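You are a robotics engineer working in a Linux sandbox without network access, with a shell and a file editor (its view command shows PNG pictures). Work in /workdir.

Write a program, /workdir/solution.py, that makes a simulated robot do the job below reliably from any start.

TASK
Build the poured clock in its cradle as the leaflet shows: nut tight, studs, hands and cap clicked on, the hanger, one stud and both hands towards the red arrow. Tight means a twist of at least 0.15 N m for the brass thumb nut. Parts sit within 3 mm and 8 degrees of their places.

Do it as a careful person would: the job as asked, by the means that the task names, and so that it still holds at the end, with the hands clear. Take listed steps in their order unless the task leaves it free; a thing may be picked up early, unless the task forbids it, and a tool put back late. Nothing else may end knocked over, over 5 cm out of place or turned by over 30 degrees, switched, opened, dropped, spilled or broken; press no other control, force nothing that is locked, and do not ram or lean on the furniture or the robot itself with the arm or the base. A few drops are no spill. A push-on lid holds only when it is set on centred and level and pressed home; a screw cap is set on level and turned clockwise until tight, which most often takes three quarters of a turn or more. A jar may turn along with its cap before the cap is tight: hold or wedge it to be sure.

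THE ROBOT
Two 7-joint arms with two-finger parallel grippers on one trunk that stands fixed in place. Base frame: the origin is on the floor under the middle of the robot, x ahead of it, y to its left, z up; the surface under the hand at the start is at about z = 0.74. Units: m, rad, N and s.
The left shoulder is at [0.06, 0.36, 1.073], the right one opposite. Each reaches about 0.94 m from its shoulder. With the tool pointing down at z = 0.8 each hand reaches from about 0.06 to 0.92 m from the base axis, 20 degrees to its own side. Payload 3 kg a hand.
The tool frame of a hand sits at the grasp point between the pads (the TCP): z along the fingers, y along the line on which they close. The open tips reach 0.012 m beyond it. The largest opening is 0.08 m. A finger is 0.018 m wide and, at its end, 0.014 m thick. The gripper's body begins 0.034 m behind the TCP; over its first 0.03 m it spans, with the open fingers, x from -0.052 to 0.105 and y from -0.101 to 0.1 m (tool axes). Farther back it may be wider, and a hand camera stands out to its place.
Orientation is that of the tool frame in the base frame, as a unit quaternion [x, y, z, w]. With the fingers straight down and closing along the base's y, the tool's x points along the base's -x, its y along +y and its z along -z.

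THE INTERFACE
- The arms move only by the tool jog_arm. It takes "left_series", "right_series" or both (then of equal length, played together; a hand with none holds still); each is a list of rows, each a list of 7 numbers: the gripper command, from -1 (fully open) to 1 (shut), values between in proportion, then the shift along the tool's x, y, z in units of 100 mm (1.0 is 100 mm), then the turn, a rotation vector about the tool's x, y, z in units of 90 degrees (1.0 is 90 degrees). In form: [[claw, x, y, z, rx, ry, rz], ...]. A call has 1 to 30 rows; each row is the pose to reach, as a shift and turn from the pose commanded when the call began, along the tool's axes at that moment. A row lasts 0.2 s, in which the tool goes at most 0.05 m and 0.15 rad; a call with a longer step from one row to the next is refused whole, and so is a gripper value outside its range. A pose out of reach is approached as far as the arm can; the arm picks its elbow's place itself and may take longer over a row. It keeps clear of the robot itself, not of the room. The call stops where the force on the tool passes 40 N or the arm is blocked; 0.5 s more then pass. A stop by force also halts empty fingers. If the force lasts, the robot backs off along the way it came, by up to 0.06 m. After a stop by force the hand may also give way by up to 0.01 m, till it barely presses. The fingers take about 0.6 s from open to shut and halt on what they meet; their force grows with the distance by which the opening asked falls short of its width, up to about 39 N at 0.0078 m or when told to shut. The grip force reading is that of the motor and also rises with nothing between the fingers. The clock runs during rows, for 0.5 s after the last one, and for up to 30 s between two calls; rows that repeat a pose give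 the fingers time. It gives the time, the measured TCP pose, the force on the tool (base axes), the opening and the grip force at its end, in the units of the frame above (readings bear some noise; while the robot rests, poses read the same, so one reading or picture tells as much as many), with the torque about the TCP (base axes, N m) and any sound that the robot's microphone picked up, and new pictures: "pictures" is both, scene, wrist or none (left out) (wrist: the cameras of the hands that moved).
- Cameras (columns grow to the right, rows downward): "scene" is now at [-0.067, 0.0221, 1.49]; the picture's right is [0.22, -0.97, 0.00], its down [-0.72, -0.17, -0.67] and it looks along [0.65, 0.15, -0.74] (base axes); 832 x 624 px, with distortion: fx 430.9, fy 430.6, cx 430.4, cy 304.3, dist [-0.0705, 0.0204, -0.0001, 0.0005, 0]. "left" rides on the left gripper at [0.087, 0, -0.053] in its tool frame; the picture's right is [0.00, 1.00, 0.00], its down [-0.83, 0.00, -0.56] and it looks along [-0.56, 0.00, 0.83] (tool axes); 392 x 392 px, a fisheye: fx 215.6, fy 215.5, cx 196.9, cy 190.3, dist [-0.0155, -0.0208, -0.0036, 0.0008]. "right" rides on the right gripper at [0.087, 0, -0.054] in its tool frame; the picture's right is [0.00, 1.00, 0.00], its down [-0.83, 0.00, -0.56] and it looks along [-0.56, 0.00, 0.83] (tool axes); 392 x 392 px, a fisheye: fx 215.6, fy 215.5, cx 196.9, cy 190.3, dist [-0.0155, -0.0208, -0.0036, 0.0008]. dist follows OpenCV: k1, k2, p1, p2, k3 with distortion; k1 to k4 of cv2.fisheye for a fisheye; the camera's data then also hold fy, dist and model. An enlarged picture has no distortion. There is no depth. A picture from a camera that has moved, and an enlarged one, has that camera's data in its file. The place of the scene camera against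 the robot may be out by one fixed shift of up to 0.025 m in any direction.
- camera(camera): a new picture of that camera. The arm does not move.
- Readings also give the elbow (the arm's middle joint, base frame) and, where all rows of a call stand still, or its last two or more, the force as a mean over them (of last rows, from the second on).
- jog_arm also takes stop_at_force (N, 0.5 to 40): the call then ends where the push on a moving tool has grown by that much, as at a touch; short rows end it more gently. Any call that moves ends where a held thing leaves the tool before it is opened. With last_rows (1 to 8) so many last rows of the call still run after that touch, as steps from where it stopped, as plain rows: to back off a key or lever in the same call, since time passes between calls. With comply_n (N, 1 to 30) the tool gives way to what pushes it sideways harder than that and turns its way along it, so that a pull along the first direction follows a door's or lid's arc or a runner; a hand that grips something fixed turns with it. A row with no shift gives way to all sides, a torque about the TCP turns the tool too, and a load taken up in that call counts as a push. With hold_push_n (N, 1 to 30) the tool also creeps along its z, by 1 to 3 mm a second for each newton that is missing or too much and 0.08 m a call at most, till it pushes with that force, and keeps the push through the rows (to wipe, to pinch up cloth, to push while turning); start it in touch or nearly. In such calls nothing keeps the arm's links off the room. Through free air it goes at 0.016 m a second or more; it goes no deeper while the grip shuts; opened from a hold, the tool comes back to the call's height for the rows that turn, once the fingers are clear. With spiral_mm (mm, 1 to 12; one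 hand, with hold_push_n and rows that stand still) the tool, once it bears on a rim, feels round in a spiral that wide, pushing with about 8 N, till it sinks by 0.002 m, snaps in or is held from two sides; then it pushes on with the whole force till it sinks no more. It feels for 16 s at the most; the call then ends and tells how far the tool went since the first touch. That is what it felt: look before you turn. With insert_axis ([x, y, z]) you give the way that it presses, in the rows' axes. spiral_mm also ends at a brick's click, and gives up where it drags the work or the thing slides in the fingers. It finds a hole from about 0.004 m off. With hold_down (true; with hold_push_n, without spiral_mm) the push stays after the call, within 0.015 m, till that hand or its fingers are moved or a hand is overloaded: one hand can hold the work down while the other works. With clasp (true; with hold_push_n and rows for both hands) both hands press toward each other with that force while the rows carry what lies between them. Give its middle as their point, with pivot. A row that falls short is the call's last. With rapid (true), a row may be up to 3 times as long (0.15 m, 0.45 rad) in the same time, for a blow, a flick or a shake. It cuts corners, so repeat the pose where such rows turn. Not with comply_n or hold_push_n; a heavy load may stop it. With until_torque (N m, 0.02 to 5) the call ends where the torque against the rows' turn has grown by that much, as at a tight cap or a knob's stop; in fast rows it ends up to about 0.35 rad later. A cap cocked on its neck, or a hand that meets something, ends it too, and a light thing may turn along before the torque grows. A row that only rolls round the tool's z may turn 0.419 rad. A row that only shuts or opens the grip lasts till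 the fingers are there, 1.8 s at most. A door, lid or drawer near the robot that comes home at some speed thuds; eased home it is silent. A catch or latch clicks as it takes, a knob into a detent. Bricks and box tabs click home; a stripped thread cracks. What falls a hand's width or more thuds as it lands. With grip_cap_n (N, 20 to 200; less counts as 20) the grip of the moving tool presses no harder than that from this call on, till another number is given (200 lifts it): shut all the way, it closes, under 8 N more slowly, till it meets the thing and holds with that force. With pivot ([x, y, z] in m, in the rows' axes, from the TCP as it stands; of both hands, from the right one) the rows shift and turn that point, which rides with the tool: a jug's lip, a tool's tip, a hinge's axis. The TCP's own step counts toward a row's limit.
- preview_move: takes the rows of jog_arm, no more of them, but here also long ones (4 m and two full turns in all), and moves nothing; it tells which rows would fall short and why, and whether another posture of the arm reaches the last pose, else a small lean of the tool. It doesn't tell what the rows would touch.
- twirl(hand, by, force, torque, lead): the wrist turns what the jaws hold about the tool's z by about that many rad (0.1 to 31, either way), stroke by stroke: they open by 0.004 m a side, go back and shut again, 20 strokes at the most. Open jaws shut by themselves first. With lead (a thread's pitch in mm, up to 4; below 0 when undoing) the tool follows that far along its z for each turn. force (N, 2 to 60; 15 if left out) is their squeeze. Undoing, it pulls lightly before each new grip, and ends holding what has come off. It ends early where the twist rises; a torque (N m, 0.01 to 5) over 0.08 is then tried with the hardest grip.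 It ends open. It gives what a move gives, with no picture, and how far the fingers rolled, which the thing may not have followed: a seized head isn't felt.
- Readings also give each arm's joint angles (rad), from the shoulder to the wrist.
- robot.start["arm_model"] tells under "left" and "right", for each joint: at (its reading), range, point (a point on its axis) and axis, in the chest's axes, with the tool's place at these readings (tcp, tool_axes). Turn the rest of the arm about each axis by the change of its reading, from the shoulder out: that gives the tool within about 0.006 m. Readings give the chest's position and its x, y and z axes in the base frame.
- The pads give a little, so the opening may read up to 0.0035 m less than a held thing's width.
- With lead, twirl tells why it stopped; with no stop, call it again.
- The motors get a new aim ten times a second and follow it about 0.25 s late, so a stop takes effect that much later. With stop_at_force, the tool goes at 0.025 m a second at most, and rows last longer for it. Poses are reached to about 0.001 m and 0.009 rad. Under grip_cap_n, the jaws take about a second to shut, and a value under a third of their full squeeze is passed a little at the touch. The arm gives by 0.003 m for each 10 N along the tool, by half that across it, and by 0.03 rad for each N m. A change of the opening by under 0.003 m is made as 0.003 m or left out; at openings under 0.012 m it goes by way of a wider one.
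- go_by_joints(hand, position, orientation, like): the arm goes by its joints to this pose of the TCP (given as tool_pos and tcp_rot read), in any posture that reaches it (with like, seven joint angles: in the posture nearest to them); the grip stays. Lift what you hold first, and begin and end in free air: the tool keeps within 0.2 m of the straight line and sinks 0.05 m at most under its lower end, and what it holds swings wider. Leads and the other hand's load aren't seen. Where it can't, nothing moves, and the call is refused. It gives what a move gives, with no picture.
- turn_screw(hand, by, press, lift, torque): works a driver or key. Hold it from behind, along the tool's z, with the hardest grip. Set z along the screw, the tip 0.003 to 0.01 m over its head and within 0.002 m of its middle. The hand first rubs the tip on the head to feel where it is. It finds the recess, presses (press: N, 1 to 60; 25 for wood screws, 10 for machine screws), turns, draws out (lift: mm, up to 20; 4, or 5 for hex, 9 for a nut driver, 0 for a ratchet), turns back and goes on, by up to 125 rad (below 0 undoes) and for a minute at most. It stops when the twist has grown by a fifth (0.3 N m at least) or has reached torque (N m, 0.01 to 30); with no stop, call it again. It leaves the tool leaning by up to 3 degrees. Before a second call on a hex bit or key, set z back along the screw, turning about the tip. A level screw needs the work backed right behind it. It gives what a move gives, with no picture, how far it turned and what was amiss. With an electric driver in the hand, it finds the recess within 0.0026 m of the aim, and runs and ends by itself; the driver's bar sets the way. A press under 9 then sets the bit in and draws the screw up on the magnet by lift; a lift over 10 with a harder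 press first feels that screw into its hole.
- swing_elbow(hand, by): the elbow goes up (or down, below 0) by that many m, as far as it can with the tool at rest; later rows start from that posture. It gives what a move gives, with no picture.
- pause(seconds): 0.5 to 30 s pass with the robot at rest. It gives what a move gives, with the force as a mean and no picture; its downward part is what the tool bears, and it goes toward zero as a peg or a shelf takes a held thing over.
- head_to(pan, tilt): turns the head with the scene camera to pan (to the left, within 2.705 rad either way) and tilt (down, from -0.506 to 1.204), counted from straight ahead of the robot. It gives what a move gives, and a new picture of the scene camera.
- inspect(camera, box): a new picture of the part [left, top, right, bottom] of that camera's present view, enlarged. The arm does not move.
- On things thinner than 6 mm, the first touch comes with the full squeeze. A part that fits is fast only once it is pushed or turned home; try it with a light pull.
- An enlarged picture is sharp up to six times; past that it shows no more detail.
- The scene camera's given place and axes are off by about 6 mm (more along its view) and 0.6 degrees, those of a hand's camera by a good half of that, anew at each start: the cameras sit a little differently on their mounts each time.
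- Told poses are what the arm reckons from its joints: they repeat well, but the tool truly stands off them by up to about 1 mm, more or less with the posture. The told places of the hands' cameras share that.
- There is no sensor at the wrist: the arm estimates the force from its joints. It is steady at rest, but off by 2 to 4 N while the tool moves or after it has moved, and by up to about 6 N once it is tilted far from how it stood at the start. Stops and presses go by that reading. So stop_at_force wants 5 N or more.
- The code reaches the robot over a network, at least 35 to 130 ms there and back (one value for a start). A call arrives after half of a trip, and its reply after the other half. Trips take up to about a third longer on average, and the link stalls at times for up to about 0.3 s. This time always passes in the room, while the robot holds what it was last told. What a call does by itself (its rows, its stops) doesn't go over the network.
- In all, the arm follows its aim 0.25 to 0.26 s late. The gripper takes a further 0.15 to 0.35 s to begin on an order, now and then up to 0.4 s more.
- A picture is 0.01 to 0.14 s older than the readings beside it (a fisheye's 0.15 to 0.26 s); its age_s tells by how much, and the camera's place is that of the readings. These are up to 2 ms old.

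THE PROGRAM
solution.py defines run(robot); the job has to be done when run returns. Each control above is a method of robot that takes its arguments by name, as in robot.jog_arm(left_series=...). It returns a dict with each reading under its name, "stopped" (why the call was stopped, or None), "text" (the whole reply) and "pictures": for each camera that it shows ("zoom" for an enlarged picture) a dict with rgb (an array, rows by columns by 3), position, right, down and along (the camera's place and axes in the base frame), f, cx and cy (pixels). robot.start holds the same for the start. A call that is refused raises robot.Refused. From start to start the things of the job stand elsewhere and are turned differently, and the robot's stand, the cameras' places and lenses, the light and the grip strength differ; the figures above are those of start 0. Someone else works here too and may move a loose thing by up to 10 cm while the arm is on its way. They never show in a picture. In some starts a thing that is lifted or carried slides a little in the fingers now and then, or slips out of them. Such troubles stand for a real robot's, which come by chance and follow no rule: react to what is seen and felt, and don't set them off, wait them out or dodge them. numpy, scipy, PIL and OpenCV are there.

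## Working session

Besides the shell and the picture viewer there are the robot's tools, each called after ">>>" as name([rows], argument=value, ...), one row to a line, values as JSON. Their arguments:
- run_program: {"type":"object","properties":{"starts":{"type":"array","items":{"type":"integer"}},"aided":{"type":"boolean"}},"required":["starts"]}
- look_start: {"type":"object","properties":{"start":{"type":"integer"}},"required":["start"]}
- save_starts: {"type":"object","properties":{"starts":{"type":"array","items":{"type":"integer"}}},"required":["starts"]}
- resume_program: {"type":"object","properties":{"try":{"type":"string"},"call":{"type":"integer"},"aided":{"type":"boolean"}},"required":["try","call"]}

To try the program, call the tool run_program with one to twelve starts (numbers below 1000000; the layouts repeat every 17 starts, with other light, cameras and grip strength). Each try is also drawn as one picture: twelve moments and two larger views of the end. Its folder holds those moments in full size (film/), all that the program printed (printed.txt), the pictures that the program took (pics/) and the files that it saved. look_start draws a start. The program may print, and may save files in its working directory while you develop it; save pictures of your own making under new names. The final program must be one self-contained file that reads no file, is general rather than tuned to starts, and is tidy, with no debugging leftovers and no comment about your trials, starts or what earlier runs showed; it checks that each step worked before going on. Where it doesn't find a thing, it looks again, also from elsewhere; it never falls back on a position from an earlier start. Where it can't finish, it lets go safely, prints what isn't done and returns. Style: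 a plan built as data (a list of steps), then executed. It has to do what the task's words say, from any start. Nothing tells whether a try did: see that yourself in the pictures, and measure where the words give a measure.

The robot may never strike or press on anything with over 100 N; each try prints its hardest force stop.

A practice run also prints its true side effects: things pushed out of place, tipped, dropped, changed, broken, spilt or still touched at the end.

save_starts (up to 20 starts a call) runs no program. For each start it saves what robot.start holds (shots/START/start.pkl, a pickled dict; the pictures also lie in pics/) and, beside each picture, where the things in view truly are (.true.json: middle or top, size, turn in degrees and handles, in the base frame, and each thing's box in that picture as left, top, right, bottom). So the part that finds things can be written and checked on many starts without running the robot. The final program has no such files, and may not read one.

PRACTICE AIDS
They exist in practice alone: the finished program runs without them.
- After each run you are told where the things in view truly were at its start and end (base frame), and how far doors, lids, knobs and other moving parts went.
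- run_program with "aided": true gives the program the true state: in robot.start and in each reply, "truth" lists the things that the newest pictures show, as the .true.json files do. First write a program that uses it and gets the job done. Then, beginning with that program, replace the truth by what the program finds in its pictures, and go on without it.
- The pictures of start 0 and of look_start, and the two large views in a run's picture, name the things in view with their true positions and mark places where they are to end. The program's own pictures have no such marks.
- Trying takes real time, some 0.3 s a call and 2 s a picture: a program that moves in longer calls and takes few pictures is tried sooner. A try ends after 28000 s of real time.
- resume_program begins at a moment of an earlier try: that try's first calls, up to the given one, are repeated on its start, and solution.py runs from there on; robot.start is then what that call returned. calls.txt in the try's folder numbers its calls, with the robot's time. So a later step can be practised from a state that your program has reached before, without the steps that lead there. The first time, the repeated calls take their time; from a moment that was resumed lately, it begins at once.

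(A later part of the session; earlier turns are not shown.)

```bash
cd /workdir; sed -n 290,576p src/g_job.py
```

```text
        part = PARTS[arm.load]
        view.camera, camera = arm.lens, view.camera
        sight_line = arm.hold.inverse(arm.lens.at) - part.middle
        end_on = abs(sight_line[2]) > 0.9 * norm(sight_line)  # then the outline does not tell the tilt
        turns = np.array([0.3, 0.1 if end_on else 2.5, 2 if part.sides == 2 else 0.3])
        seen = observe(view, part.shape, guess(arm.hold, (0.1, 0.3, 1), turns))
        if seen.support < 0.6:
            slid = observe(view, part.shape, guess(arm.hold, (2, 0.3, 3), turns * [1, 3, 3]))
            seen = slid if slid.support > max(0.55, seen.support + 0.15) else seen
        view.camera, arm.hold = camera, seen.pose if seen.support > 0.35 else arm.hold
        return seen.support > 0.35

    # ------------------------------------------------------------ at the clock

    def check_cradle(self, arm):
        view = self.head.look(self.clock(points_of(BASE)))
        view.blank([arm.pose(solid) for solid in arm.carried() + [BODY]])
        seen = observe(view, BASE, guess(self.clock, (3, 3, 0.1), (0.1, 0.1, 1)))
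        if seen.support < 0.3 or norm(seen.pose.at - self.clock.at) > 5 * MM:
            raise Trouble("the cradle has moved")

    def read_skew(self, arm):
        """Measures the face on the cradle and how its stud holes stand to the arrow. Returns its pose."""
        face = self.clock + POST_TOP * UP
        views = self.examine(face(points_of(PARTS["face"].shape)), 8, arm)
        found = likeliest(views, PARTS["face"].shape, [guess(face, 2, 0.1)])
        if found.support < 0.6:
            raise Trouble("the face is not where it was")
        self.clock = flat(found.pose.at - POST_TOP * UP, self.clock.yaw)
        self.skew = wrap(hole_bearing(views, found.pose) - self.clock.yaw, 90 * DEG)
        return found.pose

    def locate_nut(self, arm=None):
        """Measures the nut on the shaft, by its top: its side mirrors the face."""
        shape = NUT_TOP + shaft_above(66)
        first = guess(self.clock + 2 * MM * UP, (2, 2, 2), 0.05)
        found = likeliest(self.examine(first.pose(points_of(shape)), 12, arm), shape, [first])
        if found.support < 0.5:
            raise Trouble("the nut is not on the shaft")
        return found._replace(pose=found.pose + FACE_TOP * UP)

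    def look_into(self, seat, arm=None):
        """Measures the part that is in a seat or close to it."""
        with suppress(Trouble):
            if seat.kind == "nut":
                return self.locate_nut(arm)
        return self.measure(seat.kind, self.target(seat) + seat.proud * UP, 7, arm)

    def is_seated(self, seat, pose, target):
        offset, askew = target.inverse @ pose, (8 if self.rig.snapped else 4) * DEG
        return (norm(offset.at[:2]) < 4.5 * MM and -4 * MM < offset.at[2] < seat.proud + 2 * MM
                and offset.tilt < 10 * DEG and (not seat.part.sides or abs(offset.yaw) < askew))

    def glance(self, arm, seat, target):
        """Checks that a part is in its seat, from where the hand is if that will do, and returns its pose."""
        part = seat.part
        shape = [(None, solid) for _, solid in seat.landmark if solid[:, 2].max() > part.height + 2 * MM]
        turns = (3, 3, 5) if part.sides else (0.5, 0.5, 0.1)
        seen = self.spot(arm, part.shape + shape, guess(target + seat.proud / 2 * UP, (1.5, 1.5, 1), turns))
        if not seen or not self.is_seated(seat, seen.pose, target):
            station = arm.aim
            seen = self.look_into(seat, arm)
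            if not self.is_seated(seat, seen.pose, target):
                raise Trouble(f"the {seat.kind} is not in its place")
            arm.travel(station, self.terrain)
        return seen.pose


class Handler(Observer):
    """The ways of taking parts, of putting them into their seats, and of getting rid of them again."""

    def __init__(self, robot):
        super().__init__(robot)
        self.begun = None  # the seat whose part is on its way in
        self.jammed = False  # whether that part has to come out again
        self.setbacks = 0  # how often the held part has failed to go in

    # ------------------------------------------------------------ taking

    def free_spot(self):
        """A bare place on the table that both arms reach."""
        candidates = sorted(block(range(400, 520, 10), range(-200, 201, 20), [TABLE / MM]),
                            key=lambda spot: norm(spot[:2] - [0.46, 0]))
        for margin, spot in product((100, 60, 35), candidates):
            if self.terrain.clearance(spot[None], margin) > -MM:
                return spot
        raise Trouble("there is no free place on the table")

    def stopovers(self, part):
        """The poses in which a part may be put down on the way: upright ones, and ones on its side."""
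        spot = self.free_spot()
        upright = spun(Pose(spot - points_of(part.shape)[:, 2].min() * UP))
        lying = [pose @ Pose(rot=turn(y=90 * DEG) @ turn(z=half)) @ Pose(-part.middle)
                 for pose in spun(Pose(spot + part.width / 2 * UP)) for half in (0, np.pi)]
        return upright, lying

    def detours(self, part, start, goals):
        """Sets of poses on the table that take a part nearer to the goals, the most useful first."""
        upright, lying = self.stopovers(part)
        if start.tilt < 60 * DEG:
            yield upright
        if not part.rolls:
            yield nearly(part, upright)
            return
        onward = plan_route(self.arms, self.terrain, part, lying, goals, ALL_LEANS)
        if onward:
            yield nearly(part, [onward.pick @ onward.hold])
        yield [pose @ Pose(rot=start.rot) @ Pose(-part.middle) for pose in spun(Pose(upright[0](part.middle)))]

    def rests(self, seat):
        return alike(seat.part, self.target(seat) + seat.proud * UP)

    def grounded(self, part, pose):
        """The pose set right against the terrain, if it is only a little off: clear of walls and on the ground."""
        points = points_of(part.shape)
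        body = pose(points[points[:, 2] >= 0])
        shifts = block(range(-6, 7), range(-6, 7), [0])
        gaps = self.terrain.clearance(body + shifts[:, None], 0)
        shift, gap = min(zip(shifts, gaps), key=lambda choice: norm(choice[0]) - 2 * min(0, choice[1]))
        return pose + (shift - (gap if gap < 2 * MM else 0) * UP) if gap > -3 * MM else pose

    def take(self, seats, found):
        """Takes a part so that it can go into one of the seats, by way of the table if need be. Returns the arm."""
        kind, part = seats[0].kind, seats[0].part
        for _ in range(4):
            found = found or self.find(kind)
            start = self.grounded(part, found.pose)

            def first_route(choices, leans=ALL_LEANS):
                starts = alike(part, start)
                routes = (plan_route(self.arms, self.terrain, part, starts, goals, leans) for goals in choices)
                return next(filter(None, routes), None)

            if kind == "nut" and self.jammed:  # on edge, the side that faces the robot is next taken for its top
                on_edge = [pose for pose in self.stopovers(part)[1] if pose.rot[0, 2] > 0.8]
                direct, route = None, first_route([nearly(part, on_edge)])
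            else:
                direct = first_route(map(self.rests, seats), [0.0] if kind == "nut" else ALL_LEANS)
                route = direct or first_route(self.detours(part, start, sum(map(self.rests, seats), [])))
            if kind != "movement" and (not route or self.failures_at(start) > 2):
                self.shift_clear(kind, found, start)
            elif not route:
                raise Trouble(f"there is no way to take the {kind}")
            else:
                self.pick(kind, found, start, route)
                if direct:
                    return route.arm
                self.put_down(route.arm, route.place @ route.hold)
            found = None
        raise Trouble(f"the {kind} does not come within reach of its place")

    def shift_clear(self, kind, found, start):
        """Pinches an awkwardly lying part wherever the fingers fit, and lays it down where there is room."""
        body = start(points_of(PARTS[kind].shape))
        arm, tool, opening = plan_pinch(self.arms, self.terrain, body, max(0, self.failures_at(start) - 1))
        self.close_on(arm, kind, found, start, tool + -0.7 * MM * UP, opening)
        if arm.reading("grip_width") < 0.4 * MM:
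            raise Trouble(f"the fingers have missed the {kind}")
        arm.load, arm.hold = kind, tool.inverse @ start
        self.forget(start)
        arm.rise(0.03)
        self.set_aside(arm)

    def close_on(self, arm, kind, found, start, tool, opening):
        """Shuts the fingers on a part in a tool pose that is set right from close by. Returns that pose."""
        self.park(keep=arm)
        seen = self.sight(arm, tool + 0.025 * UP, PARTS[kind].shape, widened(found, 1.5), min(WIDEST, opening + GAP))
        if not seen:
            raise Trouble(f"the {kind} has moved")
        tool += seen.at - start.at
        arm.grip(opening)
        if arm.lower(tool) > 2 * MM:
            raise Trouble(f"something is in the way at the {kind}")
        arm.grip(0, touching=True)
        return tool

    def pick(self, kind, found, start, route):
        """Lifts a part with the grasp of a route."""
        arm = route.arm
        tool = self.close_on(arm, kind, found, start, route.pick, PARTS[kind].width + GAP)
        if not arm.grips(kind):
            raise Trouble(f"the fingers do not close on the {kind}")
        place = arm.pose.inverse(tool(route.hold.at))
        arm.load, arm.hold = kind, Pose(place * [1, 0, 1], route.hold.rot)
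        self.setbacks, self.jammed, self.begun = 0, False, None
        self.forget(start)
        arm.rise(0.03)
        self.check_load(arm)

    # ------------------------------------------------------------ placing

    def let_go(self, arm):
        arm.move(arm.aim, min(WIDEST, arm.reading("grip_width") + GAP), rest=3, touching=True)
        arm.load, across = None, arm.aim.rot[:, 1]
        along_pads = UP - across[2] * across
        arm.rise(0.03, along_pads / norm(along_pads))

    def put_down(self, arm, goal):
        arm.travel(goal @ arm.hold.inverse + 0.015 * UP, self.terrain)
        self.check_load(arm)
        if not self.see_load(arm, arm.look(arm.pose(np.vstack(arm.carried())), 8)):
            raise Trouble(f"the {arm.load} has shifted in the fingers")
        arm.lower(goal @ arm.hold.inverse)
        self.let_go(arm)

    def insert(self, arm, seats):
        """Puts the held part into the first of the seats that it gets to. Returns its final pose there.

        A doubtful depth is taken for good once the part has stayed clearly higher beside it, or gone no deeper
        all round.
        """
        fingers = finger_points(seats[0].part.width, seats[0].part.width + GAP)
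        for seat in seats:
            tools = [rest @ arm.hold.inverse + 2 * MM * UP for rest in self.rests(seat)]
            _, tool = best_pose([arm], self.terrain, tools, fingers)
            if tool:
                break
        else:
            raise Trouble(f"the {arm.load} cannot be put in as it is held")
        self.begun = seat
        frame, goal = self.target(seat), tool @ arm.hold + -2 * MM * UP
        hover = tool + ((seat.lead + 4 * MM) * UP - 22 * MM * tool.rot[:, 2] * [1, 1, 0])
        mark = self.sight(arm, hover, seat.landmark, guess(frame, (2.5, 2.5, 0.5), (0.1, 0.1, 1.5)))
        if not mark:
            raise Trouble(f"the {seat.kind} and its place are not seen where they were")
        mark = flat([*mark.at[:2], frame.at[2]], mark.yaw if seat.kind == "movement" else frame.yaw)
        tool = mark @ frame.inverse @ goal @ arm.hold.inverse
        misses, ledge = near_misses((0, 1, -1) if seat.kind == "movement" else (0,)), 0.0
        for miss, too_high in [*product(misses[:9], [seat.miss / 6]), *product(misses, [seat.miss / 2])]:
            aimed = Pose(tool.at + turn(z=bearing(tool.rot[:, 1]) - 90 * DEG) @ miss.at, miss.rot @ tool.rot)
            arm.move(aimed + (seat.lead + 2 * MM) * UP, step=4 * MM, stop_at_force=8)
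            height = arm.lower(aimed + -1.5 * MM * UP, slow=seat.lead + 3.5 * MM) - 1.5 * MM
            if height < max(too_high, ledge - 0.7 * seat.miss):
                return mark
            if height > seat.lead + 3.5 * MM:
                raise Trouble(f"something is in the way at the place of the {seat.kind}")
            if height < seat.miss + 2.5 * MM:
                ledge = max(ledge, height)
            arm.rise(4 * MM)
            self.check_load(arm)
        raise Trouble(f"the {seat.kind} does not go into its place")

    def seat_part(self, *seats):
        """Sees to it that a part rests in a seat, the farthest one if it can. Returns the arm and the final pose."""
        seats = sorted(seats, key=lambda seat: -self.target(seat).at[0])
        arm, found = next((arm for arm in self.arms if arm.load), None), None
        if arm or self.begun:
            self.survey_bench()
        if self.begun and not arm:
            target = self.target(self.begun)
            with suppress(Trouble):
                found = self.look_into(self.begun)
            if self.rig.snapped or found and self.is_seated(self.begun, found.pose, target) and not self.jammed:
                place = found.pose.at if found else target.at
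                return self.nearest_arm(place), Pose([*place[:2], target.at[2]], target.rot)
            if found:
                self.map_bench(without=(self.begun.kind, found.pose))
        arm = arm or self.take(seats, found)
        return arm, self.insert(arm, seats)

    # ------------------------------------------------------------ carrying the face

    def is_passable(self, arm, path):
        tools = [tool for tool, _ in path[::3]]
        room = min(self.terrain.clearance(tool(BODY), 5) for tool in tools)
        return room > -2 * MM and all(map(arm.reaches, tools[::3]))

    def lift_face(self, arm, face):
        """Levers the face off its stand and pinches its rim."""
        for heading in np.sign(arm.shoulder[1]) * RIM_HEADINGS:
            under, lever, pinched = lever_path(arm, face.at, heading)
            if self.is_passable(arm, under + lever + pinched):
                break
        else:
            raise Trouble("there is no way to lift the face")
        self.stand = flat(face.at, heading)
        self.park(keep=arm)
        arm.travel(under[0][0], Terrain(self.terrain.heights, [face(points_of(PARTS["face"].shape))]), WIDEST)
        seen = observe(self.head.look(face(drum(110, 0))), PARTS["face"].shape, guess(face, (3, 3, 0.1), 0.1))
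        if seen.support < 0.4 or norm(seen.pose.at - face.at) > 4 * MM:
            raise Trouble("the face has moved")
        arm.follow(*zip(*under), stop_at_force=8)
        arm.follow(*zip(*lever), touching=True)
        arm.grip(0, touching=True)
        arm.follow(*zip(*pinched), touching=True)
        arm.load, arm.hold = "face", pinch(arm)
        arm.move(arm.aim + 0.05 * UP, step=0.01)
```

```bash
cd /workdir; cat src/d_arm.py; cat src/c_parts.py
```

```text
# ---------------------------------------------------------------- the arms

TIP = 12.3 * MM  # how far the fingers reach beyond the TCP
WIDEST = 0.08
FULL_STRETCH = 0.715  # from the shoulder to the wrist
BODY = np.vstack([  # points on a hand
    block([-16, 0, 16], range(-85, 86, 17), [-34]), block(range(-32, 33, 16), range(-102, 103, 17), [-39]),
    block([-32, 32], [-102, 102], [-65, -90]), block([-54], range(-45, 46, 15), [-46, -90]),
    block([50, 67, 84, 101], range(-36, 37, 18), [-50]), block([101], [-36, 0, 36], [-90]),
    drum(75, -140, -200, -260, count=10)])


def finger_points(width, opening):
    """Points all over the fingers on their way between two openings (tool frame)."""
    return np.vstack([block(np.linspace(-9, 9, 5), side * np.linspace(width / 2 / MM, opening / 2 / MM + thick, 6), [z])
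                      for side in (-1, 1) for z, thick in ((TIP / MM, 14), (3, 15), (-6, 17), (-20, 25))])


def finger_solids(opening):
    """What the fingers hide from their camera (tool frame)."""
    return [block([-x, x], side * (opening / 2 / MM + np.array(ys)), zs) for side in (-1, 1)
            for x, ys, zs in ((10.5, [0.5, 13], [-7, 10.5]), (13, [3, 28], [-45, -4]))]


class Chain:
    """The joints of one arm, to tell which poses it reaches."""

    def __init__(self, model, chest):
        self.rest = np.array(model["at"])
        self.low, self.high = np.array(model["range"]).T
        self.axes = np.array(model["axis"]) @ chest.rot.T
        self.points = chest(model["point"])
        self.tool = chest @ Pose(model["tcp"], np.array(model["tool_axes"]).T)

    def forward(self, joints):
        """The tool's pose at these joint angles, and the Jacobian there."""
        moved, points, axes = Pose(), [], []
        for point, axis, angle in zip(self.points, self.axes, joints - self.rest):
            points.append(moved(point))
            axes.append(moved.rot @ axis)
            rot = turn(*axis * angle)
            moved = moved @ Pose(point - rot @ point, rot)
        tool = moved @ self.tool
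        return tool, np.hstack([np.cross(axes, tool.at - points), axes]).T

    def solve(self, pose, joints, rounds):
        """Joint angles for a pose, starting from the given ones, and by how much they miss it."""
        for _ in range(rounds):
            tool, jacobian = self.forward(joints)
            error = np.r_[pose.at - tool.at, rotvec(pose.rot @ tool.rot.T)]
            inverse = jacobian.T @ np.linalg.inv(jacobian @ jacobian.T + 1e-4 * np.eye(6))
            ease = np.maximum(0, self.low + 0.3 - joints) - np.maximum(0, joints - self.high + 0.3)
            step = inverse @ error + 0.3 * (ease - inverse @ jacobian @ ease)
            joints = np.clip(joints + step * min(1, 0.4 / (abs(step).max() + 1e-9)), self.low, self.high)
        return joints, norm(error[:3]) + 0.1 * norm(error[3:])


class Arm:
    """One arm with its gripper. It keeps track of the commanded pose, from which rows are counted."""

    def __init__(self, rig, side):
        self.rig, self.side = rig, side
        start = rig.robot.start
        self.chain = Chain(start["arm_model"][side], Pose(start["chest position"], np.array(start["chest axes"]).T))
        self.shoulder = self.chain.points[0]
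        rest = self.chain.tool
        self.middle_twist = (bearing(-rest.rot[:, 0]) - bearing(rest.at - self.shoulder) + self.chain.axes[6, 2]
                             * ((self.chain.low[6] + self.chain.high[6]) / 2 - self.chain.rest[6]))
        outward = np.sign(self.shoulder[1])
        self.parking = Pose([0.34, outward * 0.5, TABLE + 0.27], attitude(outward * 15 * DEG))
        self.home = self.posture(self.parking)[0]
        for _ in range(8):  # the elbow is to lean outward a little, which keeps it out of the head's view
            self.home = self.chain.solve(self.parking, np.r_[-0.28, self.home[1:]], 10)[0]
        self.optics = start["pictures"][side]
        self.lens = self.pose.inverse @ View(self.optics).camera
        self.opening, self.load, self.hold = self.reading("grip_width"), None, None
        self.take_measured()

    def reading(self, name):
        return self.rig.readings[f"{self.side}_{name}"]

    @property
    def pose(self):
        return Pose(self.reading("tool_pos"), Rotation.from_quat(self.reading("tcp_rot")).as_matrix())

    @property
    def force(self):
        return np.array(self.reading("ft_force"))

    @property
    def is_parked(self):
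        return norm(self.aim.at - self.parking.at) < 0.02

    def grips(self, kind):
        """Tells whether the fingers stand as they do with such a part between them."""
        part = PARTS[kind]
        return abs(self.reading("grip_width") + MM - (part.height if kind == "face" else part.width)) < 2.5 * MM

    def take_measured(self):
        self.aim, self.doubt, self.samples = self.pose, np.inf, 0

    def polar(self, pose):
        """A pose as distance, azimuth, height, twist and swing about this shoulder."""
        offset = pose.at - self.shoulder
        rot = turn(z=-bearing(offset)) @ pose.rot @ DOWN
        swing = np.cross(UP, rot[:, 2])
        swing *= np.arctan2(norm(swing), rot[2, 2]) / max(norm(swing), 1e-9)
        twist = self.middle_twist + wrap(bearing(turn(*-swing) @ rot[:, 0]) - self.middle_twist)
        return np.array([norm(offset[:2]), bearing(offset), offset[2], twist, *swing[:2]])

    def arc(self, start, end, count, pull_in=0.0):
        """Poses from one to the other that stay within the range of the wrist."""
        first, last = self.polar(start), self.polar(end)
        poses = []
        for share in np.linspace(0, 1, count + 1)[1:]:
            distance, azimuth, height, twist, *swing = first + (last - first) * share
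            place = self.shoulder + (distance - pull_in * np.sin(np.pi * share)) * level(azimuth) + height * UP
            poses.append(Pose(place, turn(z=azimuth) @ turn(*swing) @ attitude(twist)))
        return poses

    def stretch(self, pose):
        x, y, z = pose.inverse(self.shoulder)
        return np.hypot(np.hypot(x, y) - 0.088, z + 0.207)

    def strain(self, pose):
        """How awkward a pose is for this arm: near 0 when easy, infinite when out of reach."""
        stretch, twist = self.stretch(pose), abs(self.polar(pose)[3] - self.middle_twist)
        if stretch > FULL_STRETCH or twist > 158 * DEG:
            return np.inf
        return (max(0, stretch - 0.68) / 0.025) ** 2 + (max(0, twist - 110 * DEG) / (45 * DEG)) ** 2

    def posture(self, pose):
        """The joint angles with which the arm gets to a pose from its first one, and by how much they miss it."""
        joints = self.chain.rest
        for between in self.arc(self.chain.tool, pose, 5):
            joints, _ = self.chain.solve(between, joints, 3)
        return self.chain.solve(pose, joints, 12)

    def reaches(self, pose):
        if np.isinf(self.strain(pose)):
            return False
        joints, miss = self.posture(pose)
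        return miss < 2 * MM and min((joints - self.chain.low).min(), (self.chain.high - joints).min()) > 0.12

    def follow(self, poses, openings=None, touching=False, **options):
        """Goes through the poses, a row for each, and returns the last reply."""
        rows = list(zip(poses, openings or [self.opening] * len(poses)))
        travelled = norm(poses[-1].at - self.aim.at)
        while rows:
            count = 15 if len(rows) > 15 and norm(np.ptp([self.polar(pose)[3] for pose, _ in rows[:30]])) > 2.5 else 30
            batch, rows = rows[:count], rows[count:]
            series = []
            for pose, opening in batch:
                step = self.aim.inverse @ pose
                series.append([float(np.clip(1 - 2 * opening / WIDEST, -1, 1)), *(10 * step.at).tolist(),
                               *(rotvec(step.rot) / (90 * DEG)).tolist()])
            reply = self.rig.call("jog_arm", **{f"{self.side}_series": series}, **options)
            self.aim, self.opening = batch[-1]
            if reply["stopped"]:
                self.take_measured()
                if self.load and "left the tool" in reply["stopped"]:
                    kind, self.load = self.load, None
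                    raise Trouble(f"the {kind} has slipped out of the fingers")
                if not touching:
                    raise Trouble(f"the {self.side} arm was stopped: {reply['stopped']}")
                return reply
        if not touching:
            self.settle(travelled)
        return reply

    def settle(self, travelled):
        """In free air the measured pose scatters about the commanded one, so it corrects the account."""
        measured = self.pose
        miss, twist = measured.at - self.aim.at, rotvec(measured.rot @ self.aim.rot.T)
        if np.isfinite(self.doubt) and (norm(miss) > 6 * MM or norm(twist) > 2 * DEG):
            self.take_measured()
            raise Trouble(f"the {self.side} arm fell short")
        self.samples = min(self.samples + 1, 6)
        self.doubt = min(self.doubt, 1.0) + (0.003 * travelled) ** 2
        gain = self.doubt / (self.doubt + (0.45 * MM) ** 2)
        self.doubt *= 1 - gain
        self.aim = Pose(self.aim.at + gain * miss, turn(*twist / self.samples) @ self.aim.rot)

    def line(self, start, end, step):
        swing = rotvec(end.rot @ start.rot.T)
        count = int(max(norm(end.at - start.at) / step, norm(swing) / min(0.12, 5 * step))) + 1
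        return [Pose(start.at + (end.at - start.at) * share, turn(*swing * share) @ start.rot)
                for share in np.linspace(0, 1, count + 1)[1:]]

    def move(self, pose, opening=None, step=0.03, rest=1, **options):
        """Goes straight to a pose and stays there for some rows."""
        self.opening = self.opening if opening is None else opening
        return self.follow(self.line(self.aim, pose, step) + [pose] * rest, **options)

    def grip(self, opening, **options):
        self.move(self.aim, opening, rest=0, **options)

    def clear(self, pose, terrain):
        """Tells whether the hand and its load stay well above everything in this pose."""
        return terrain.clearance(pose(np.vstack([BODY, finger_points(0, WIDEST), *self.carried()])), 20) > 12 * MM

    def drawn_in(self, pose):
        """The pose, or one nearer to the shoulder if it is too far."""
        while self.stretch(pose) > FULL_STRETCH:
            pose += -2 * MM * level(bearing(pose.at - self.shoulder))
        return pose

    def travel(self, pose, terrain, opening=None):
        """Goes up, over and down to a pose, as low as the things on the way allow."""
        for pull_in, height in product((0, 0.08), TABLE + np.array([0.07, 0.1, 0.13, 0.17, 0.22, 0.28])):
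            start, end = (self.drawn_in(stop + max(0, height - stop.at[2]) * UP) for stop in (self.aim, pose))
            distance, azimuth, rise, twist, *swing = abs(self.polar(end) - self.polar(start))
            count = max((np.hypot(distance + np.pi * pull_in, rise) + 0.9 * azimuth) / 0.04,
                        (azimuth + twist + norm(swing)) / 0.13)
            way = self.arc(start, end, int(count) + 1, pull_in)
            if all(self.clear(between, terrain) for between in [start] + way):
                break
        if opening is not None and abs(opening - self.opening) > MM:
            self.move(start, rest=0)
            self.opening = opening
        self.follow(self.line(self.aim, start, 0.03) + way + self.line(end, pose, 0.03) + [pose] * 3)

    def park(self, terrain, opening=None):
        """Goes out of the way. The elbow stays where steep leans have taken it, so it is set back there."""
        self.travel(self.parking, terrain, opening)
        if abs(self.reading("joint angles") - self.home).max() > 0.35:
            with suppress(Trouble):
                self.rig.call("go_by_joints", hand=self.side, position=self.parking.at.tolist(),
                              orientation=Rotation.from_matrix(self.parking.rot).as_quat().tolist(),
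                              like=self.home.tolist())
            self.take_measured()

    def lower(self, pose, slow=8 * MM, force=5):
        """Goes down to a pose, feeling its way at the end, and returns how far above it the tool stopped."""
        if self.aim.at[2] > pose.at[2] + slow + MM:
            self.move(pose + slow * UP, step=0.01, rest=0)
        self.move(pose, step=1.5 * MM, touching=True, stop_at_force=force)
        return self.pose.at[2] - pose.at[2]

    def rise(self, height, way=UP):
        self.move(Pose([*self.aim.at[:2], self.pose.at[2]], self.aim.rot) + height * way, step=8 * MM, rest=0)

    def look(self, points, margin):
        """An enlarged view of these points and the margin (mm) round them, with the fingers ruled out."""
        view = self.rig.zoom(self.side, self.optics, (self.pose @ self.lens).inverse(padded(points, margin)))
        view.camera = self.pose @ self.lens
        view.blank([self.pose(solid) for solid in finger_solids(self.reading("grip_width"))])
        return view

    def carried(self):
        return [self.hold(solid) for _, solid in PARTS[self.load].shape] if self.load else []

    def calibrate(self):
        """Finds how the camera really sits on the open gripper, from the finger pads in its picture."""
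        view = self.rig.zoom(self.side, self.optics, self.lens.inverse(padded(points_of(PADS), 10)))
        view.camera = self.lens
        pads = observe(view, PADS, guess(Pose(), 4, (0.35, 0.01, 0.35)), blur=0.01)
        if pads.support > 0.6:
            self.lens = pads.pose.inverse @ self.lens


class Rig:
    """The robot with its newest readings."""

    def __init__(self, robot):
        self.robot, self.readings, self.snapped = robot, robot.start, False
        self.arms = [Arm(self, "left"), Arm(self, "right")]

    def call(self, control, **arguments):
        """Uses a control of the robot, and notes the readings and whether a part was heard to snap in or pop out."""
        try:
            reply = getattr(self.robot, control)(**arguments)
        except self.robot.Refused as refusal:
            raise Trouble(f"{control} was refused: {refusal}") from refusal
        if "left_tool_pos" in reply:
            self.readings = reply
        for sound in re.findall("snap|pop", str(reply.get("heard"))):
            self.snapped = sound == "snap"
        return reply

    def zoom(self, camera, optics, points):
        """An enlarged view that takes in these points, given in the camera's own frame."""
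        matrix = np.array([[optics["f"], 0, optics["cx"]], [0, optics["fy"], optics["cy"]], [0, 0, 1]])
        project = cv2.fisheye.projectPoints if optics["model"] == "fisheye" else cv2.projectPoints
        ahead = np.maximum(points, [-np.inf, -np.inf, 0.02])[None]
        pixels = project(ahead, np.zeros(3), np.zeros(3), matrix, np.array(optics["dist"]))[0].reshape(-1, 2)
        size = np.array(optics["rgb"].shape[1::-1])
        half = size * np.clip((np.ptp(pixels, axis=0) / size).max(), 1 / 6, 0.9) / 2
        middle = np.clip((pixels.min(0) + pixels.max(0)) / 2, half, size - half)
        box = np.rint([*middle - half, *middle + half]).astype(int).tolist()
        return View(self.call("inspect", camera=camera, box=box)["pictures"]["zoom"])


# ---------------------------------------------------------------- the parts

# A part's frame has its origin in the middle of the underside (for a stud: of its head), z along the shaft
# and x towards the hanger, the arrow or the tip. The cradle's origin is on the table, under the nest.

def pointer(cue, length):
    """The shape of a clock hand."""
    sections = [*np.linspace((4, 4.7), (length - 8, 3.5), 12), (length, 0)]
    return [(cue, np.vstack([block([x], [-half, half], [0.8, 3]) for x, half in sections])), (cue, drum(8.2, 0, 4))]


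def facing_sides():
    """The edges of both finger pads, fully open, as their own camera sees them (tool frame)."""
    edges = MM * np.array([[(9.3, 41.5, 9.35), (9.3, 46.5, 9.35)], [(9.7, 48.75, 8.3), (9.7, 48.9, -4.2)],
                           [(8.5, 48, -5.7), (-6.5, 47.85, -5.7)], [(-7.6, 46, -5.63), (-7.6, 42, -5.63)]])
    return [("dark", (edge * [1, side, 1])[::side]) for edge in edges for side in (1, -1)]


def placed(shape, pose):
    return [(cue, pose(solid)) for cue, solid in shape]


def points_of(shape):
    return np.vstack([solid for _, solid in shape])


PADS = facing_sides()
CASE = np.vstack([block([-27.7, 27.7], [-26.5, 26.5], [1, 14.6]), block([-26.5, 26.5], [-27.7, 27.7], [1, 14.6]),
                  block([-26.5, 26.5], [-26.5, 26.5], [0, 15.7])])
HANGER = block([28, 46], [-8, 8], [0, 2])
SHAFT = [("brass", drum(4.6, 16, 30)), (None, drum(2.5, 31, 38)), ("brass", drum(1.5, 38, 47))]
BASE = [("brass", block([-101.2, 131.2], [-101.2, 101.2], [0, 18])),
        ("red", np.vstack([block([99.5], [-12.5, 12.5], [18]), block([128], [0], [18])]))]
POSTS = [("dark", drum(6.7, 21, 45.6, at=corner)) for corner in product((-50, 50), repeat=2)]
NEST = [block([-33, 33], [-33, 33], [30])] + [block([17 * x, 33 * x], [17 * y, 33 * y], [37])
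                                              for x, y in product((-1, 1), repeat=2)]
STUD = [("shiny brass", np.vstack([drum(2.45, 0, -4), drum(1.5, -5.4)])),
        ("shiny brass", np.vstack([drum(6.42, 0, 8), drum(5.7, 8.7)]))]
NUT = [("shiny brass", drum(11.2, 0, 9.1)), ("dark", drum(4.3, 9.1))]
CAP = [("red", np.vstack([drum(6.46, 0.1, 8.1), drum(5.8, 8.75)]))]
PERCH = [block([-5.5, 5.5], [-5.5, 5.5], [0]), block([0, 62], [-2, 2], [0.8])]  # the stand under each clock hand
HOLE_CIRCLE = 71.3


def tipped(tilt, ways=(0,), yaws=(0,)):
    """Turns by a tilt towards each of the ways, of a thing with each of the yaws (all in degrees)."""
    return [Pose(rot=turn(z=way * DEG) @ turn(y=tilt * DEG) @ turn(z=yaw * DEG)) for way, yaw in product(ways, yaws)]


def aslant(*tilts):
    """How a round part may lean on something."""
    return [(tipped(tilt, range(0, 360, 45)), (10, 10, 0.1)) for tilt in tilts]


def tumbled(length):
    """How a dropped clock hand may lie: propped up or on edge, and with its ends mistaken from afar."""
    lies = [Pose(rot=turn(y=pitch * DEG) @ turn(x=roll * DEG))
            for pitch, roll in ((0, 0), (-20, 0), (20, 0), (38, 0), (0, 35), (0, -35), (6, 65), (6, -65), (6, 90))]
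    return [([end @ lie for end in (Pose(), flat(((length - 16) * MM, 0, 0), np.pi)) for lie in lies], (10, 6, 6))]


# The ways in which a thing may rest: turns about its middle, and by how many degrees it may differ from them.
UPRIGHT = [(tipped(0), (0.5, 0.5, 0.1))]
LYING, ON_PIN_AND_RIM = ([(tipped(tilt, range(0, 360, 30)), (0.5, 0.5, 10))] for tilt in (90, 48))
LEANING = [(tipped(26, range(0, 360, 60)), (6, 6, 0.1))]
SQUARE = [(tipped(0, range(0, 90, 15)), 6)]
PROPPED = [(tipped(26, range(0, 360, 45), range(0, 90, 30)), 9)]
POINTING = [(tipped(0), (2, 2, 5)), (tipped(20), 5)]


class Part:
    """A kind of thing. The fingers take it by a body of this width and height, keeping off its lowest part.

    It stands a foot above the ground, and can be taken alike from so many sides (0: it is round).
    It is looked for in its odd rests only if none of the usual ones fits well.
    """

    def __init__(self, shape, rests, width, height, foot=0.0, sides=0, keep_off=-np.inf, middle=None, odd_rests=()):
        self.shape, self.rests, self.odd_rests, self.sides = shape, rests, odd_rests, sides
        self.rolls = any(pose.tilt > 80 * DEG for poses, _ in rests for pose in poses)
        self.width, self.height, self.foot, self.keep_off = MM * np.array([width, height, foot, keep_off])
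        self.middle = MM * np.array(middle or (0, 0, height / 2))
        self.size = norm(points_of(shape), axis=1).max()


PARTS = {
    "cradle": Part(BASE + POSTS, [(tipped(0), (0.1, 0.1, 3))], 200, 18, sides=1, middle=(109, 0, 18)),
    "movement": Part([("dark", CASE)] + SHAFT, SQUARE, 56, 16, sides=4, keep_off=3.5, odd_rests=PROPPED),
    "face": Part([("blue", drum(85, 0, 6, count=90))], [(tipped(0), (1.5, 1.5, 0.1))], 170, 6),
    "nut": Part(NUT, UPRIGHT + LEANING, 22.5, 9, keep_off=2, odd_rests=LYING + aslant(55)),
    "stud": Part(STUD, UPRIGHT + LYING + ON_PIN_AND_RIM, 13, 8.7, foot=5.4, odd_rests=aslant(22, 120, 150)),
    "yellow hand": Part(pointer("yellow", 44), POINTING, 16, 4, foot=8, sides=2, keep_off=-1, odd_rests=tumbled(44)),
    "white hand": Part(pointer("white", 62.3), POINTING, 16, 4, foot=8, sides=2, keep_off=-1, odd_rests=tumbled(62)),
    "cap": Part(CAP, UPRIGHT + LYING, 13, 8.75, odd_rests=aslant(28, 58)),
}


def identify(kind, views, rough, doubt):
    """The pose of a thing whose middle is within about this doubt (mm) of where the rough pose has it."""
    part = PARTS[kind]
    middle = Pose(rough(part.middle), rough.rot) if kind != "cradle" else rough @ Pose(part.middle)

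    def fitted(rests):
        return likeliest(views, part.shape, [guess(middle @ pose @ Pose(-part.middle), (doubt, doubt, 4), turns)
                                             for poses, turns in rests for pose in poses])

    found = fitted(part.rests)
    if found.support < 0.75 and part.odd_rests:
        found = max(found, fitted(part.odd_rests), key=lambda estimate: estimate.support)
    if kind == "white hand" and yellow_share(views, found.pose) > 0.2:  # their outlines are much alike
        return found._replace(support=0.0)
    if kind == "movement":
        quarters = [found.pose @ flat((0, 0, 0), yaw) for yaw in np.arange(4) * 90 * DEG]
        return found._replace(pose=max(quarters, key=lambda pose: hanger_clarity(views, pose)))
    overturn = Pose(2 * part.middle, turn(x=np.pi))
    if kind == "stud" and found.pose.tilt > 165 * DEG:
        found = found._replace(pose=found.pose @ overturn)
    alike_both_ways = kind == "cap" or kind == "stud" and found.pose.tilt < 30 * DEG  # by the outline
    if alike_both_ways and top_roughness(views, found.pose) > 0.05:
        return likeliest(views, part.shape, [guess(found.pose @ overturn, 1.5, 0.5)])
    return found


def yellow_share(views, pose):
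    """How much of the blade of the long hand in this pose looks yellow, in the view that shows the least."""
    blade = pose(block(range(10, 55), [0], [2]))[None]
    return min(np.mean(CUES["brass"](*cv2.split(view.sample(blade))) > 0.55) for view in views)


def hanger_clarity(views, pose):
    """How clearly edges show where the hanger of a movement in this pose would have them."""
    clarity = []
    for view in views:
        outline = view.outline([("dark", HANGER), (None, CASE * [1.08, 1.08, 1])], pose, 3)
        pixels = view.project(outline.points)[:, None] + np.arange(-3, 4)[:, None] * outline.normals[:, None]
        clarity.extend(np.minimum(np.ptp(np.nan_to_num(view.contrast(outline, pixels, 1)), axis=1), 0.1))
    return np.sum(clarity) / (len(clarity) + 20)


def top_roughness(views, pose):
    """How uneven the top of a stud or cap looks, if it shows. It is plain unless it is the pin's or the hole's side."""
    views = [view for view in views if (eye := pose.inverse(view.camera.at))[2] > 0.4 * norm(eye)]
    points = np.vstack([drum(radius, 9, count=24) for radius in (1, 2, 3, 4)])
    plane = np.c_[points[:, :2], np.ones(len(points))]
    shades = [np.nan_to_num(np.log(view.sample(pose(points)[None])[0].sum(1))) for view in views]
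    return min(((shade - plane @ np.linalg.lstsq(plane, shade, rcond=None)[0]).std() for shade in shades), default=0)


def hole_bearing(views, face):
    """The bearing of one of the four stud holes of the face."""
    rings = np.array([face(drum(HOLE_CIRCLE + offset, 6, count=720)) for offset in (-0.8, 0, 0.8)])
    quarters = [CUES["hole"](*cv2.split(view.sample(rings))).mean(0).reshape(4, -1) for view in views]
    profile = np.nanmean(np.concatenate(quarters), axis=0)
    return face.yaw + np.argmax(sum(np.roll(profile, step) for step in range(-3, 4))) * 0.5 * DEG
```

```bash
cd /workdir; cat dev/t49.py; cat dev/hook.py; sed -n 130,190p src/e_survey.py; ls runs | tail -30
```

```text
import re,glob,numpy as np
np.set_printoptions(precision=1,suppress=True,linewidth=200)
V=lambda s:np.array(s.replace(',',' ').split(),float)
rows=[]
for d in sorted(glob.glob('/workdir/runs/0[4-7]*')):
    try: s=open(d+'/log.txt').read()
    except: continue
    m=re.search(r'=== step 2 .*?(?==== )',s,re.S); m1=re.search(r'=== step 1 .*?(?==== )',s,re.S)
    if not m or not m1: continue
    L=m.group(0).split('\n')
    h=[l for l in L if 'obs' in l and 'hold_face' in l and 'face[' in l and 'movement[' in l]; c=[l for l in L if 'obs' in l and 'check_cradle' in l]
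    lay=[l for l in L if 's lay_face' in l or 'lower<lay_face' in l]; mv=[l for l in m1.group(0).split('\n') if 'identify' in l]
    if len(h)<2 or not c or len(lay)<3: continue
    l=h[-1]; est=V(re.search(r's0\.\d+ \[(.*?)\]',l).group(1)); tilt=float(re.search(r'tilt (\S+)',l).group(1))
    hd=float(re.search(r'hd (\S+)',lay[0]).group(1)); way=np.array([np.sin(np.radians(hd)),-np.cos(np.radians(hd)),0])
    tr=V(re.search(r'face\[(.*?)\]',l).group(1))-3*(way*np.sin(np.radians(tilt))+[0,0,np.cos(np.radians(tilt))])
    mm=re.search(r'movement\[(.*?)\]y(\S+?)t',l); y=np.radians(float(mm.group(2))); shaft=V(mm.group(1))-9*np.array([np.cos(y),np.sin(y),0])
    cd=V(re.search(r' d\[(.*?)\]',c[-1]).group(1)); cz=V(re.search(r's0\.\d+ \[(.*?)\]',c[-1]).group(1)); clock=cz-cd
    mz=V(re.search(r's0\.\d+ \[(.*?)\]',mv[-1]).group(1))[2]-30
    z=[V(re.search(r'\[(.*?)\]',x).group(1))[2] for x in lay]; low=[i for i,x in enumerate(lay) if 'lower<' in x]
    stops=[round(z[i]-(z[i-1]-17),1) if 'stopped' in lay[i] else None for i in low]
    rows.append((d[14:],est-tr,cd[:2],(clock-shaft)[:2],(tr-shaft)[:2],clock[2]-740,mz-740,tilt,stops))
print(len(rows))
for n,i in (('head err',1),('cradle d',2),('clock err',3),('true offset',4),('clock z',5),('mov z',6),('tilt',7)):
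    A=np.array([r[i] for r in rows]); print(n,A.mean(0).round(1),A.std(0).round(1),abs(A-A.mean(0)).max(0).round(1))
A=np.array([r[4]+r[2] for r in rows]); print('with cradle d',A.mean(0),A.std(0),abs(A).max(0))
for r in rows:
    if r[8]!=[None]: print(*[np.round(x,1) if not isinstance(x,(str,list)) else [float(v) if v is not None else v for v in x] if isinstance(x,list) else x for x in r])


# ---- dev only
import pickle, builtins, time, traceback, os, io, sys, copy
np.set_printoptions(precision=4, suppress=True, linewidth=250)
_log=open('log.txt','w'); os.makedirs('obs',exist_ok=True)
D=dict(calls=0,obs=0,quiet=0,truth={},t0=time.time(),views=[])
def log(*a): builtins.print(*a,file=_log,flush=True)
def print(*a): builtins.print(*a); log('>>>',*a)
def ps(p): return f"{(p.at*1000).round(1)} yaw {p.yaw/DEG:.1f} tilt {p.tilt/DEG:.1f}"
def ts(p): return f"{(p.at*1000).round(1)} hd {wrap(bearing(p.rot[:,1])-np.pi/2)/DEG:.0f} ln {np.arcsin(p.rot[2,0])/DEG:.0f} rl {np.arcsin(p.rot[2,1])/DEG:.0f}"
def who():
    f=sys._getframe(2); out=[]
    while f:
        n=f.f_code.co_name
        if n not in ('follow','call','zoom','wrapped','run','carry_out','<module>','_','<lambda>','<listcomp>','<genexpr>','move') and f.f_code.co_filename==who.__code__.co_filename: out.append(n)
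        f=f.f_back
    return '<'.join(out[:2])
def patch(obj,name):
    def deco(fn):
        old=obj[name] if isinstance(obj,dict) else getattr(obj,name)
        def wrapped(*a,**k): return fn(old,*a,**k)
        if isinstance(obj,dict): obj[name]=wrapped
        else: setattr(obj,name,wrapped)
    return deco
@patch(Rig,'call')
def _(old,self,control,**k):
    D['calls']+=1; r=old(self,control,**k); D['last']=r
    for t in r.get('truth') or []: D['truth'].setdefault(D['calls'],[]).append(t)
    if control not in('inspect','camera'):
        side=k.get('hand') or ('left' if 'left_series' in k else 'right'); arm=self.arms[side=='right']
        extra=(r['stopped'] or '')[:60]+' '+str(r.get('heard') or '')+(f" rolled {r.get('fingers rolled')} M{r[side+'_moment']}" if control=='twirl' else '')
        log(f"{D['calls']} {r['time']:.0f}s {who().replace('_<','')} {side[0]} {ts(arm.pose)} F{arm.force.round(0)} w{arm.reading('grip_width')*1000:.1f} {extra}"+(f" J{np.round(arm.reading('joint angles'),1)} e{arm.reading('elbow')[2]:.2f}" if 'travel' in who() or control=='go_by_joints' else ''))
        for l in r['text'].split('\n'):
            if 'out of reach' in l or 'left the' in l or 'slid' in l or 'slip' in l: log('   !!',l)
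    return r
def overlay(view,shape,pose,tag):
    im=cv2.resize(np.nan_to_num(view.rgb,nan=90).clip(0,255).astype(np.uint8),None,fx=1.5,fy=1.5,interpolation=cv2.INTER_CUBIC)
    for p in view.project(view.outline(shape,pose,6).points):
        if abs(p).max()<3000: cv2.circle(im,tuple(((p+0.5)*1.5-0.5).round().astype(int).tolist()),1,(0,255,0),-1)
    cv2.putText(im,tag,(3,20),0,0.7,(255,0,255),2); cv2.imwrite(f"obs/{D['obs']:03d}.jpg",im[...,::-1]); D['obs']+=1
def near_truth(pose):
    if not D['truth']: return ''
    T=D['truth'][max(D['truth'])]
    if max(D['truth'])<D['calls']: return ''
    T=sorted((t for t in T if 'board' not in t['name'] and 'leaf' not in t['name']),key=lambda t:norm(np.array(t['centre'])-pose.at))[:2]
    return ' || '+' '.join(f"{t['name'].split()[-2 if 'hand' in t['name'] else -1]}{(np.array(t['centre'])*1000).round().astype(int).tolist()}y{wrap((t['yaw']+90)*DEG)/DEG:.0f}t{t['tilt']}" for t in T)
def record(views,shape,first,e):
    if SAVE: pickle.dump(([dict(rgb=np.nan_to_num(v.rgb,nan=0).round().clip(0,255).astype(np.uint8),cam=(v.camera.at,v.camera.rot),f=v.focal,m=v.middle) for v in views],shape,[(g.pose.at,g.pose.rot,g.cov) for g in first]),open(f"obs/{D['obs']:03d}.pkl",'wb'))
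@patch(globals(),'observe')
def _(old,view,shape,est,**k):
    e=old(view,shape,est,**k)
    if not D['quiet']:
        log(f"   obs{D['obs']} {who().replace('_<','')} s{e.support:.2f} {ps(e.pose)} d{((e.pose.at-est.pose.at)*1000).round(1)}{near_truth(e.pose) if e.pose.at[2]>.5 else ''}"); record([view],shape,[est],e); overlay(view,shape,e.pose,f"{D['obs']} {e.support:.2f}")
    return e
@patch(globals(),'likeliest')
def _(old,views,shape,guesses):
    D['quiet']+=1
    try: e=old(views,shape,guesses)
    finally: D['quiet']-=1
    log(f"   obs{D['obs']} {who().replace('_<','')} s{e.support:.2f} {ps(e.pose)} d{((e.pose.at-guesses[0].pose.at)*1000).round(1)}{near_truth(e.pose)}"); record(views,shape,guesses,e)
    for v in views: overlay(v,shape,e.pose,f"{D['obs']} {e.support:.2f}")
    return e
@patch(View,'is_dazzled')
def _(old,*a):
    r=old(*a)
    if r: log('   dazzled')
    return r
@patch(globals(),'plan_route')
def _(old,arms,terrain,part,start,goals,leans):
    t=time.time(); r=old(arms,terrain,part,start,goals,leans)
    log(f"   route {time.time()-t:.1f}s",'none' if not r else f"{r.arm.side} cost {r.cost:.2f} mid {(r.hold(part.middle)*1000).round(1)} pick {ts(r.pick)} place {ts(r.place)}"); return r
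@patch(Head,'refresh')
def _(old,self):
    old(self); S=self.survey
    log('   survey',' '.join(f"{k[:3]}:{','.join(str((p.at[:2]*1000).round().astype(int).tolist()) for p in v)}" for k,v in S.things.items() if v).replace(', ',' '))
    im=np.nan_to_num(np.fmax.reduce([v.sample(BENCH) for v in self.views])).clip(0,255).astype(np.uint8)
    cv2.imwrite(f"obs/survey{D['calls']:04d}.jpg",im[::-1,::-1,::-1],[cv2.IMWRITE_JPEG_QUALITY,97,cv2.IMWRITE_JPEG_SAMPLING_FACTOR,cv2.IMWRITE_JPEG_SAMPLING_FACTOR_111111 if hasattr(cv2,'IMWRITE_JPEG_SAMPLING_FACTOR_111111') else cv2.IMWRITE_JPEG_SAMPLING_FACTOR_444])
    T={str(t['centre']):t for c in (D['calls']-1,D['calls']) for t in D['truth'].get(c,[])}
    pickle.dump((S.eye,list(T.values())),open(f"obs/survey{D['calls']:04d}.pkl",'wb'))
    if D.pop('dropped',0): log('   TRUE',' '.join(f"{t['name'].split()[-2 if 'hand' in t['name'] else -1]}{(np.array(t['centre'])*1000).round().astype(int).tolist()}y{wrap((t['yaw']+90)*DEG)/DEG:.0f}t{t['tilt']}" for t in T.values() if D['kind'] in t['name']))
@patch(Job,'read_skew')
def _(old,self,*a):
    r=old(self,*a); log(f"   skew {self.skew/DEG:.1f} (clock yaw {self.clock.yaw/DEG:.1f})"); return r
SEATS=[None]+[st.seats[0] for st in PLAN[1:4]]+STUD_HOLES+[st.seats[0] for st in PLAN[8:]]
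def dump(o,f):
    def enc(o):
        if isinstance(o,Seat): return ('@seat',SEATS.index(o))
        if isinstance(o,Pose): return ('@pose',o.at,o.rot)
        if isinstance(o,list): return [enc(x) for x in o]
        if isinstance(o,dict) and all(isinstance(x,Pose) for x in o.values()): return {k:enc(x) for k,x in o.items()}
        return o
    j=o; pickle.dump(dict(start=D['start'],calls=D['calls'],job={k:enc(v) for k,v in vars(j).items() if k not in('rig','arms','head','terrain')},heights=cv2.imencode('.png',((j.terrain.heights-TABLE)*10000).astype(np.uint16))[1],
        arms=[{k:enc(v) for k,v in vars(a).items() if k in('aim','doubt','samples','lens','opening','load','hold')} for a in j.arms],
        head=j.head and {k:enc(v) for k,v in vars(j.head).items() if k in('lessons','optics','told','camera')}),open(f,'wb'))
def restore(robot,f):
    s=pickle.load(open(f,'rb'))
    def dec(o):
        if isinstance(o,tuple) and o and isinstance(o[0],str): return SEATS[o[1]] if o[0]=='@seat' else Pose(o[1],o[2])
        if isinstance(o,dict) and 'rgb' not in o and 'cradle' not in o: return {k:dec(x) for k,x in o.items()}
        return [dec(x) for x in o] if isinstance(o,list) else o
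    class Fake: start=s['start']
    j=Job(Fake); j.rig.robot=robot; D['start']=s['start']; D['calls']=s['calls']
    j.rig.readings=robot.start if 'left_tool_pos' in robot.start else j.rig.call('pause',seconds=0.5)
    vars(j).update({k:dec(v) for k,v in s['job'].items()}); j.terrain=Terrain(cv2.imdecode(s['heights'],-1)[-740:]/10000+TABLE)
    for a,v in zip(j.arms,s['arms']): vars(a).update({k:dec(x) for k,x in v.items()})
    for a in j.arms:
        if norm(a.aim.at-a.pose.at)>0.004: a.take_measured(); a.opening=a.reading('grip_width')
    if s['head']: j.head=Head.__new__(Head); vars(j.head).update({k:dec(v) for k,v in s['head'].items()},rig=j.rig)
    return j
_Job=Job
@patch(Job,'carry_out')
def _(old,self,step):
    i=[s is step for s in PLAN].index(True)
    if i<FIRST or i>LAST: return True
    dump(self,f'state{i}.pkl'); log(f"=== step {i} at call {D['calls']} real {time.time()-D['t0']:.0f}s: {step.text}"); return old(self,step)
_run=run
def run(robot):
    global Job
    D['robot']=robot; D['start']=dict(robot.start)
    if RESUME: j=restore(robot,f'/workdir/runs/{RESUME}/state{FIRST}.pkl'); Job=lambda r:j
    try: _run(robot)
    except Exception: print(traceback.format_exc()[-1500:])
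    log(f"=== end at call {D['calls']} real {time.time()-D['t0']:.0f}s")
        if height is None:
            above, over = part.foot + part.middle[2], spot if over is None else over
            behind, under = cells(over), cells(self.lifted(over, BOARD + above))
            heights = [] if self.blue[behind] else [above + TABLE + self.tops[under]]
            heights += [above + TABLE + 52 * MM] if self.blue[behind] or self.blue[under] else []
        self.things[kind] += [flat(self.lifted(spot, height), yaw) @ Pose(-part.middle) for height in heights]

    def add_cradle(self, board, red):
        """Tells whether a red spot is the arrow on the cradle's board, and notes the cradle if so."""
        offset = (self.lifted(red, TABLE + 18 * MM) - self.lifted(board, TABLE + 9 * MM))[:2]
        is_arrow = abs(norm(offset) - 94 * MM) < 14 * MM
        if is_arrow:
            self.add("cradle", red, TABLE + 18 * MM, bearing(offset))
        return is_arrow

    def add_pointers(self, kind, mask):
        """Notes the long, thin patches of a mask as clock hands. They are thickest at the hub."""
        _, labels, sizes, _ = cv2.connectedComponentsWithStats(closed(mask, 5).astype(np.uint8))
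        outside = grown(np.pad(~self.bench, 1, constant_values=True), 5)[1:-1, 1:-1]
        for label in set(np.flatnonzero((sizes[:, 4] > 80) & (sizes[:, 4] < 1400))) - set(labels[outside]):
            points = BENCH[labels == label]
            axis = main_axis(points)
            along = (points - points.mean(0)) @ axis
            if 30 * MM < np.ptp(along) < 90 * MM and len(points) * MM ** 2 < 0.4 * np.ptp(along) ** 2:
                self.add(kind, points.mean(0) + (along.min() + 8 * MM) * axis, yaw=bearing(axis), over=points.mean(0))


class Head:
    """The head camera. Things that a hand has measured teach it where it really is."""

    DOUBT = np.r_[[16 * MM] * 3, [0.6 * DEG] * 3]
    HALVES = [block([270, 1000], sides, [TABLE / MM]) for sides in ((-20, 690), (-640, 70))]

    def __init__(self, rig):
        self.rig, self.lessons = rig, {}
        self.optics = rig.call("head_to", pan=0.0, tilt=0.8)["pictures"]["scene"]
        self.told = self.camera = View(self.optics).camera

    def look(self, points):
        view = self.rig.zoom("scene", self.optics, self.camera.inverse(points))
        view.camera = self.camera
        return view

    def refresh(self):
        self.views = [self.look(half) for half in self.HALVES]
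        self.survey = Survey(self.views)

    def learn(self, kind, seen, true):
        """Corrects the camera's place by a thing that was seen in one pose and measured in another."""
        middle, spread = PARTS[kind].middle, 4 * MM if kind == "movement" else 1.5 * MM
        ray = self.camera.inverse(seen(middle))
        self.lessons[kind] = ray / norm(ray) / spread, true(middle)

        def misses(change):
            camera = nudged(self.told, change * self.DOUBT)
            return np.concatenate([change, *(np.cross(ray, camera.inverse(at)) for ray, at in self.lessons.values())])

        self.camera = nudged(self.told, least_squares(misses, np.zeros(6), loss="soft_l1", f_scale=2).x * self.DOUBT)
        for view in self.views:
            view.camera = self.camera
        self.survey = Survey(self.views)
069_start275
069_start276
069_start277
070_start303
071_start278
071_start279
071_start280
071_start281
071_start282
071_start283
071_start284
071_start285
071_start286
071_start287
071_start288
071_start289
072_start282
073_start282
074_start286
074_start288
074_start290
074_start291
074_start292
074_start293
074_start294
074_start295
074_start296
074_start297
074_start298
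074_start299
```

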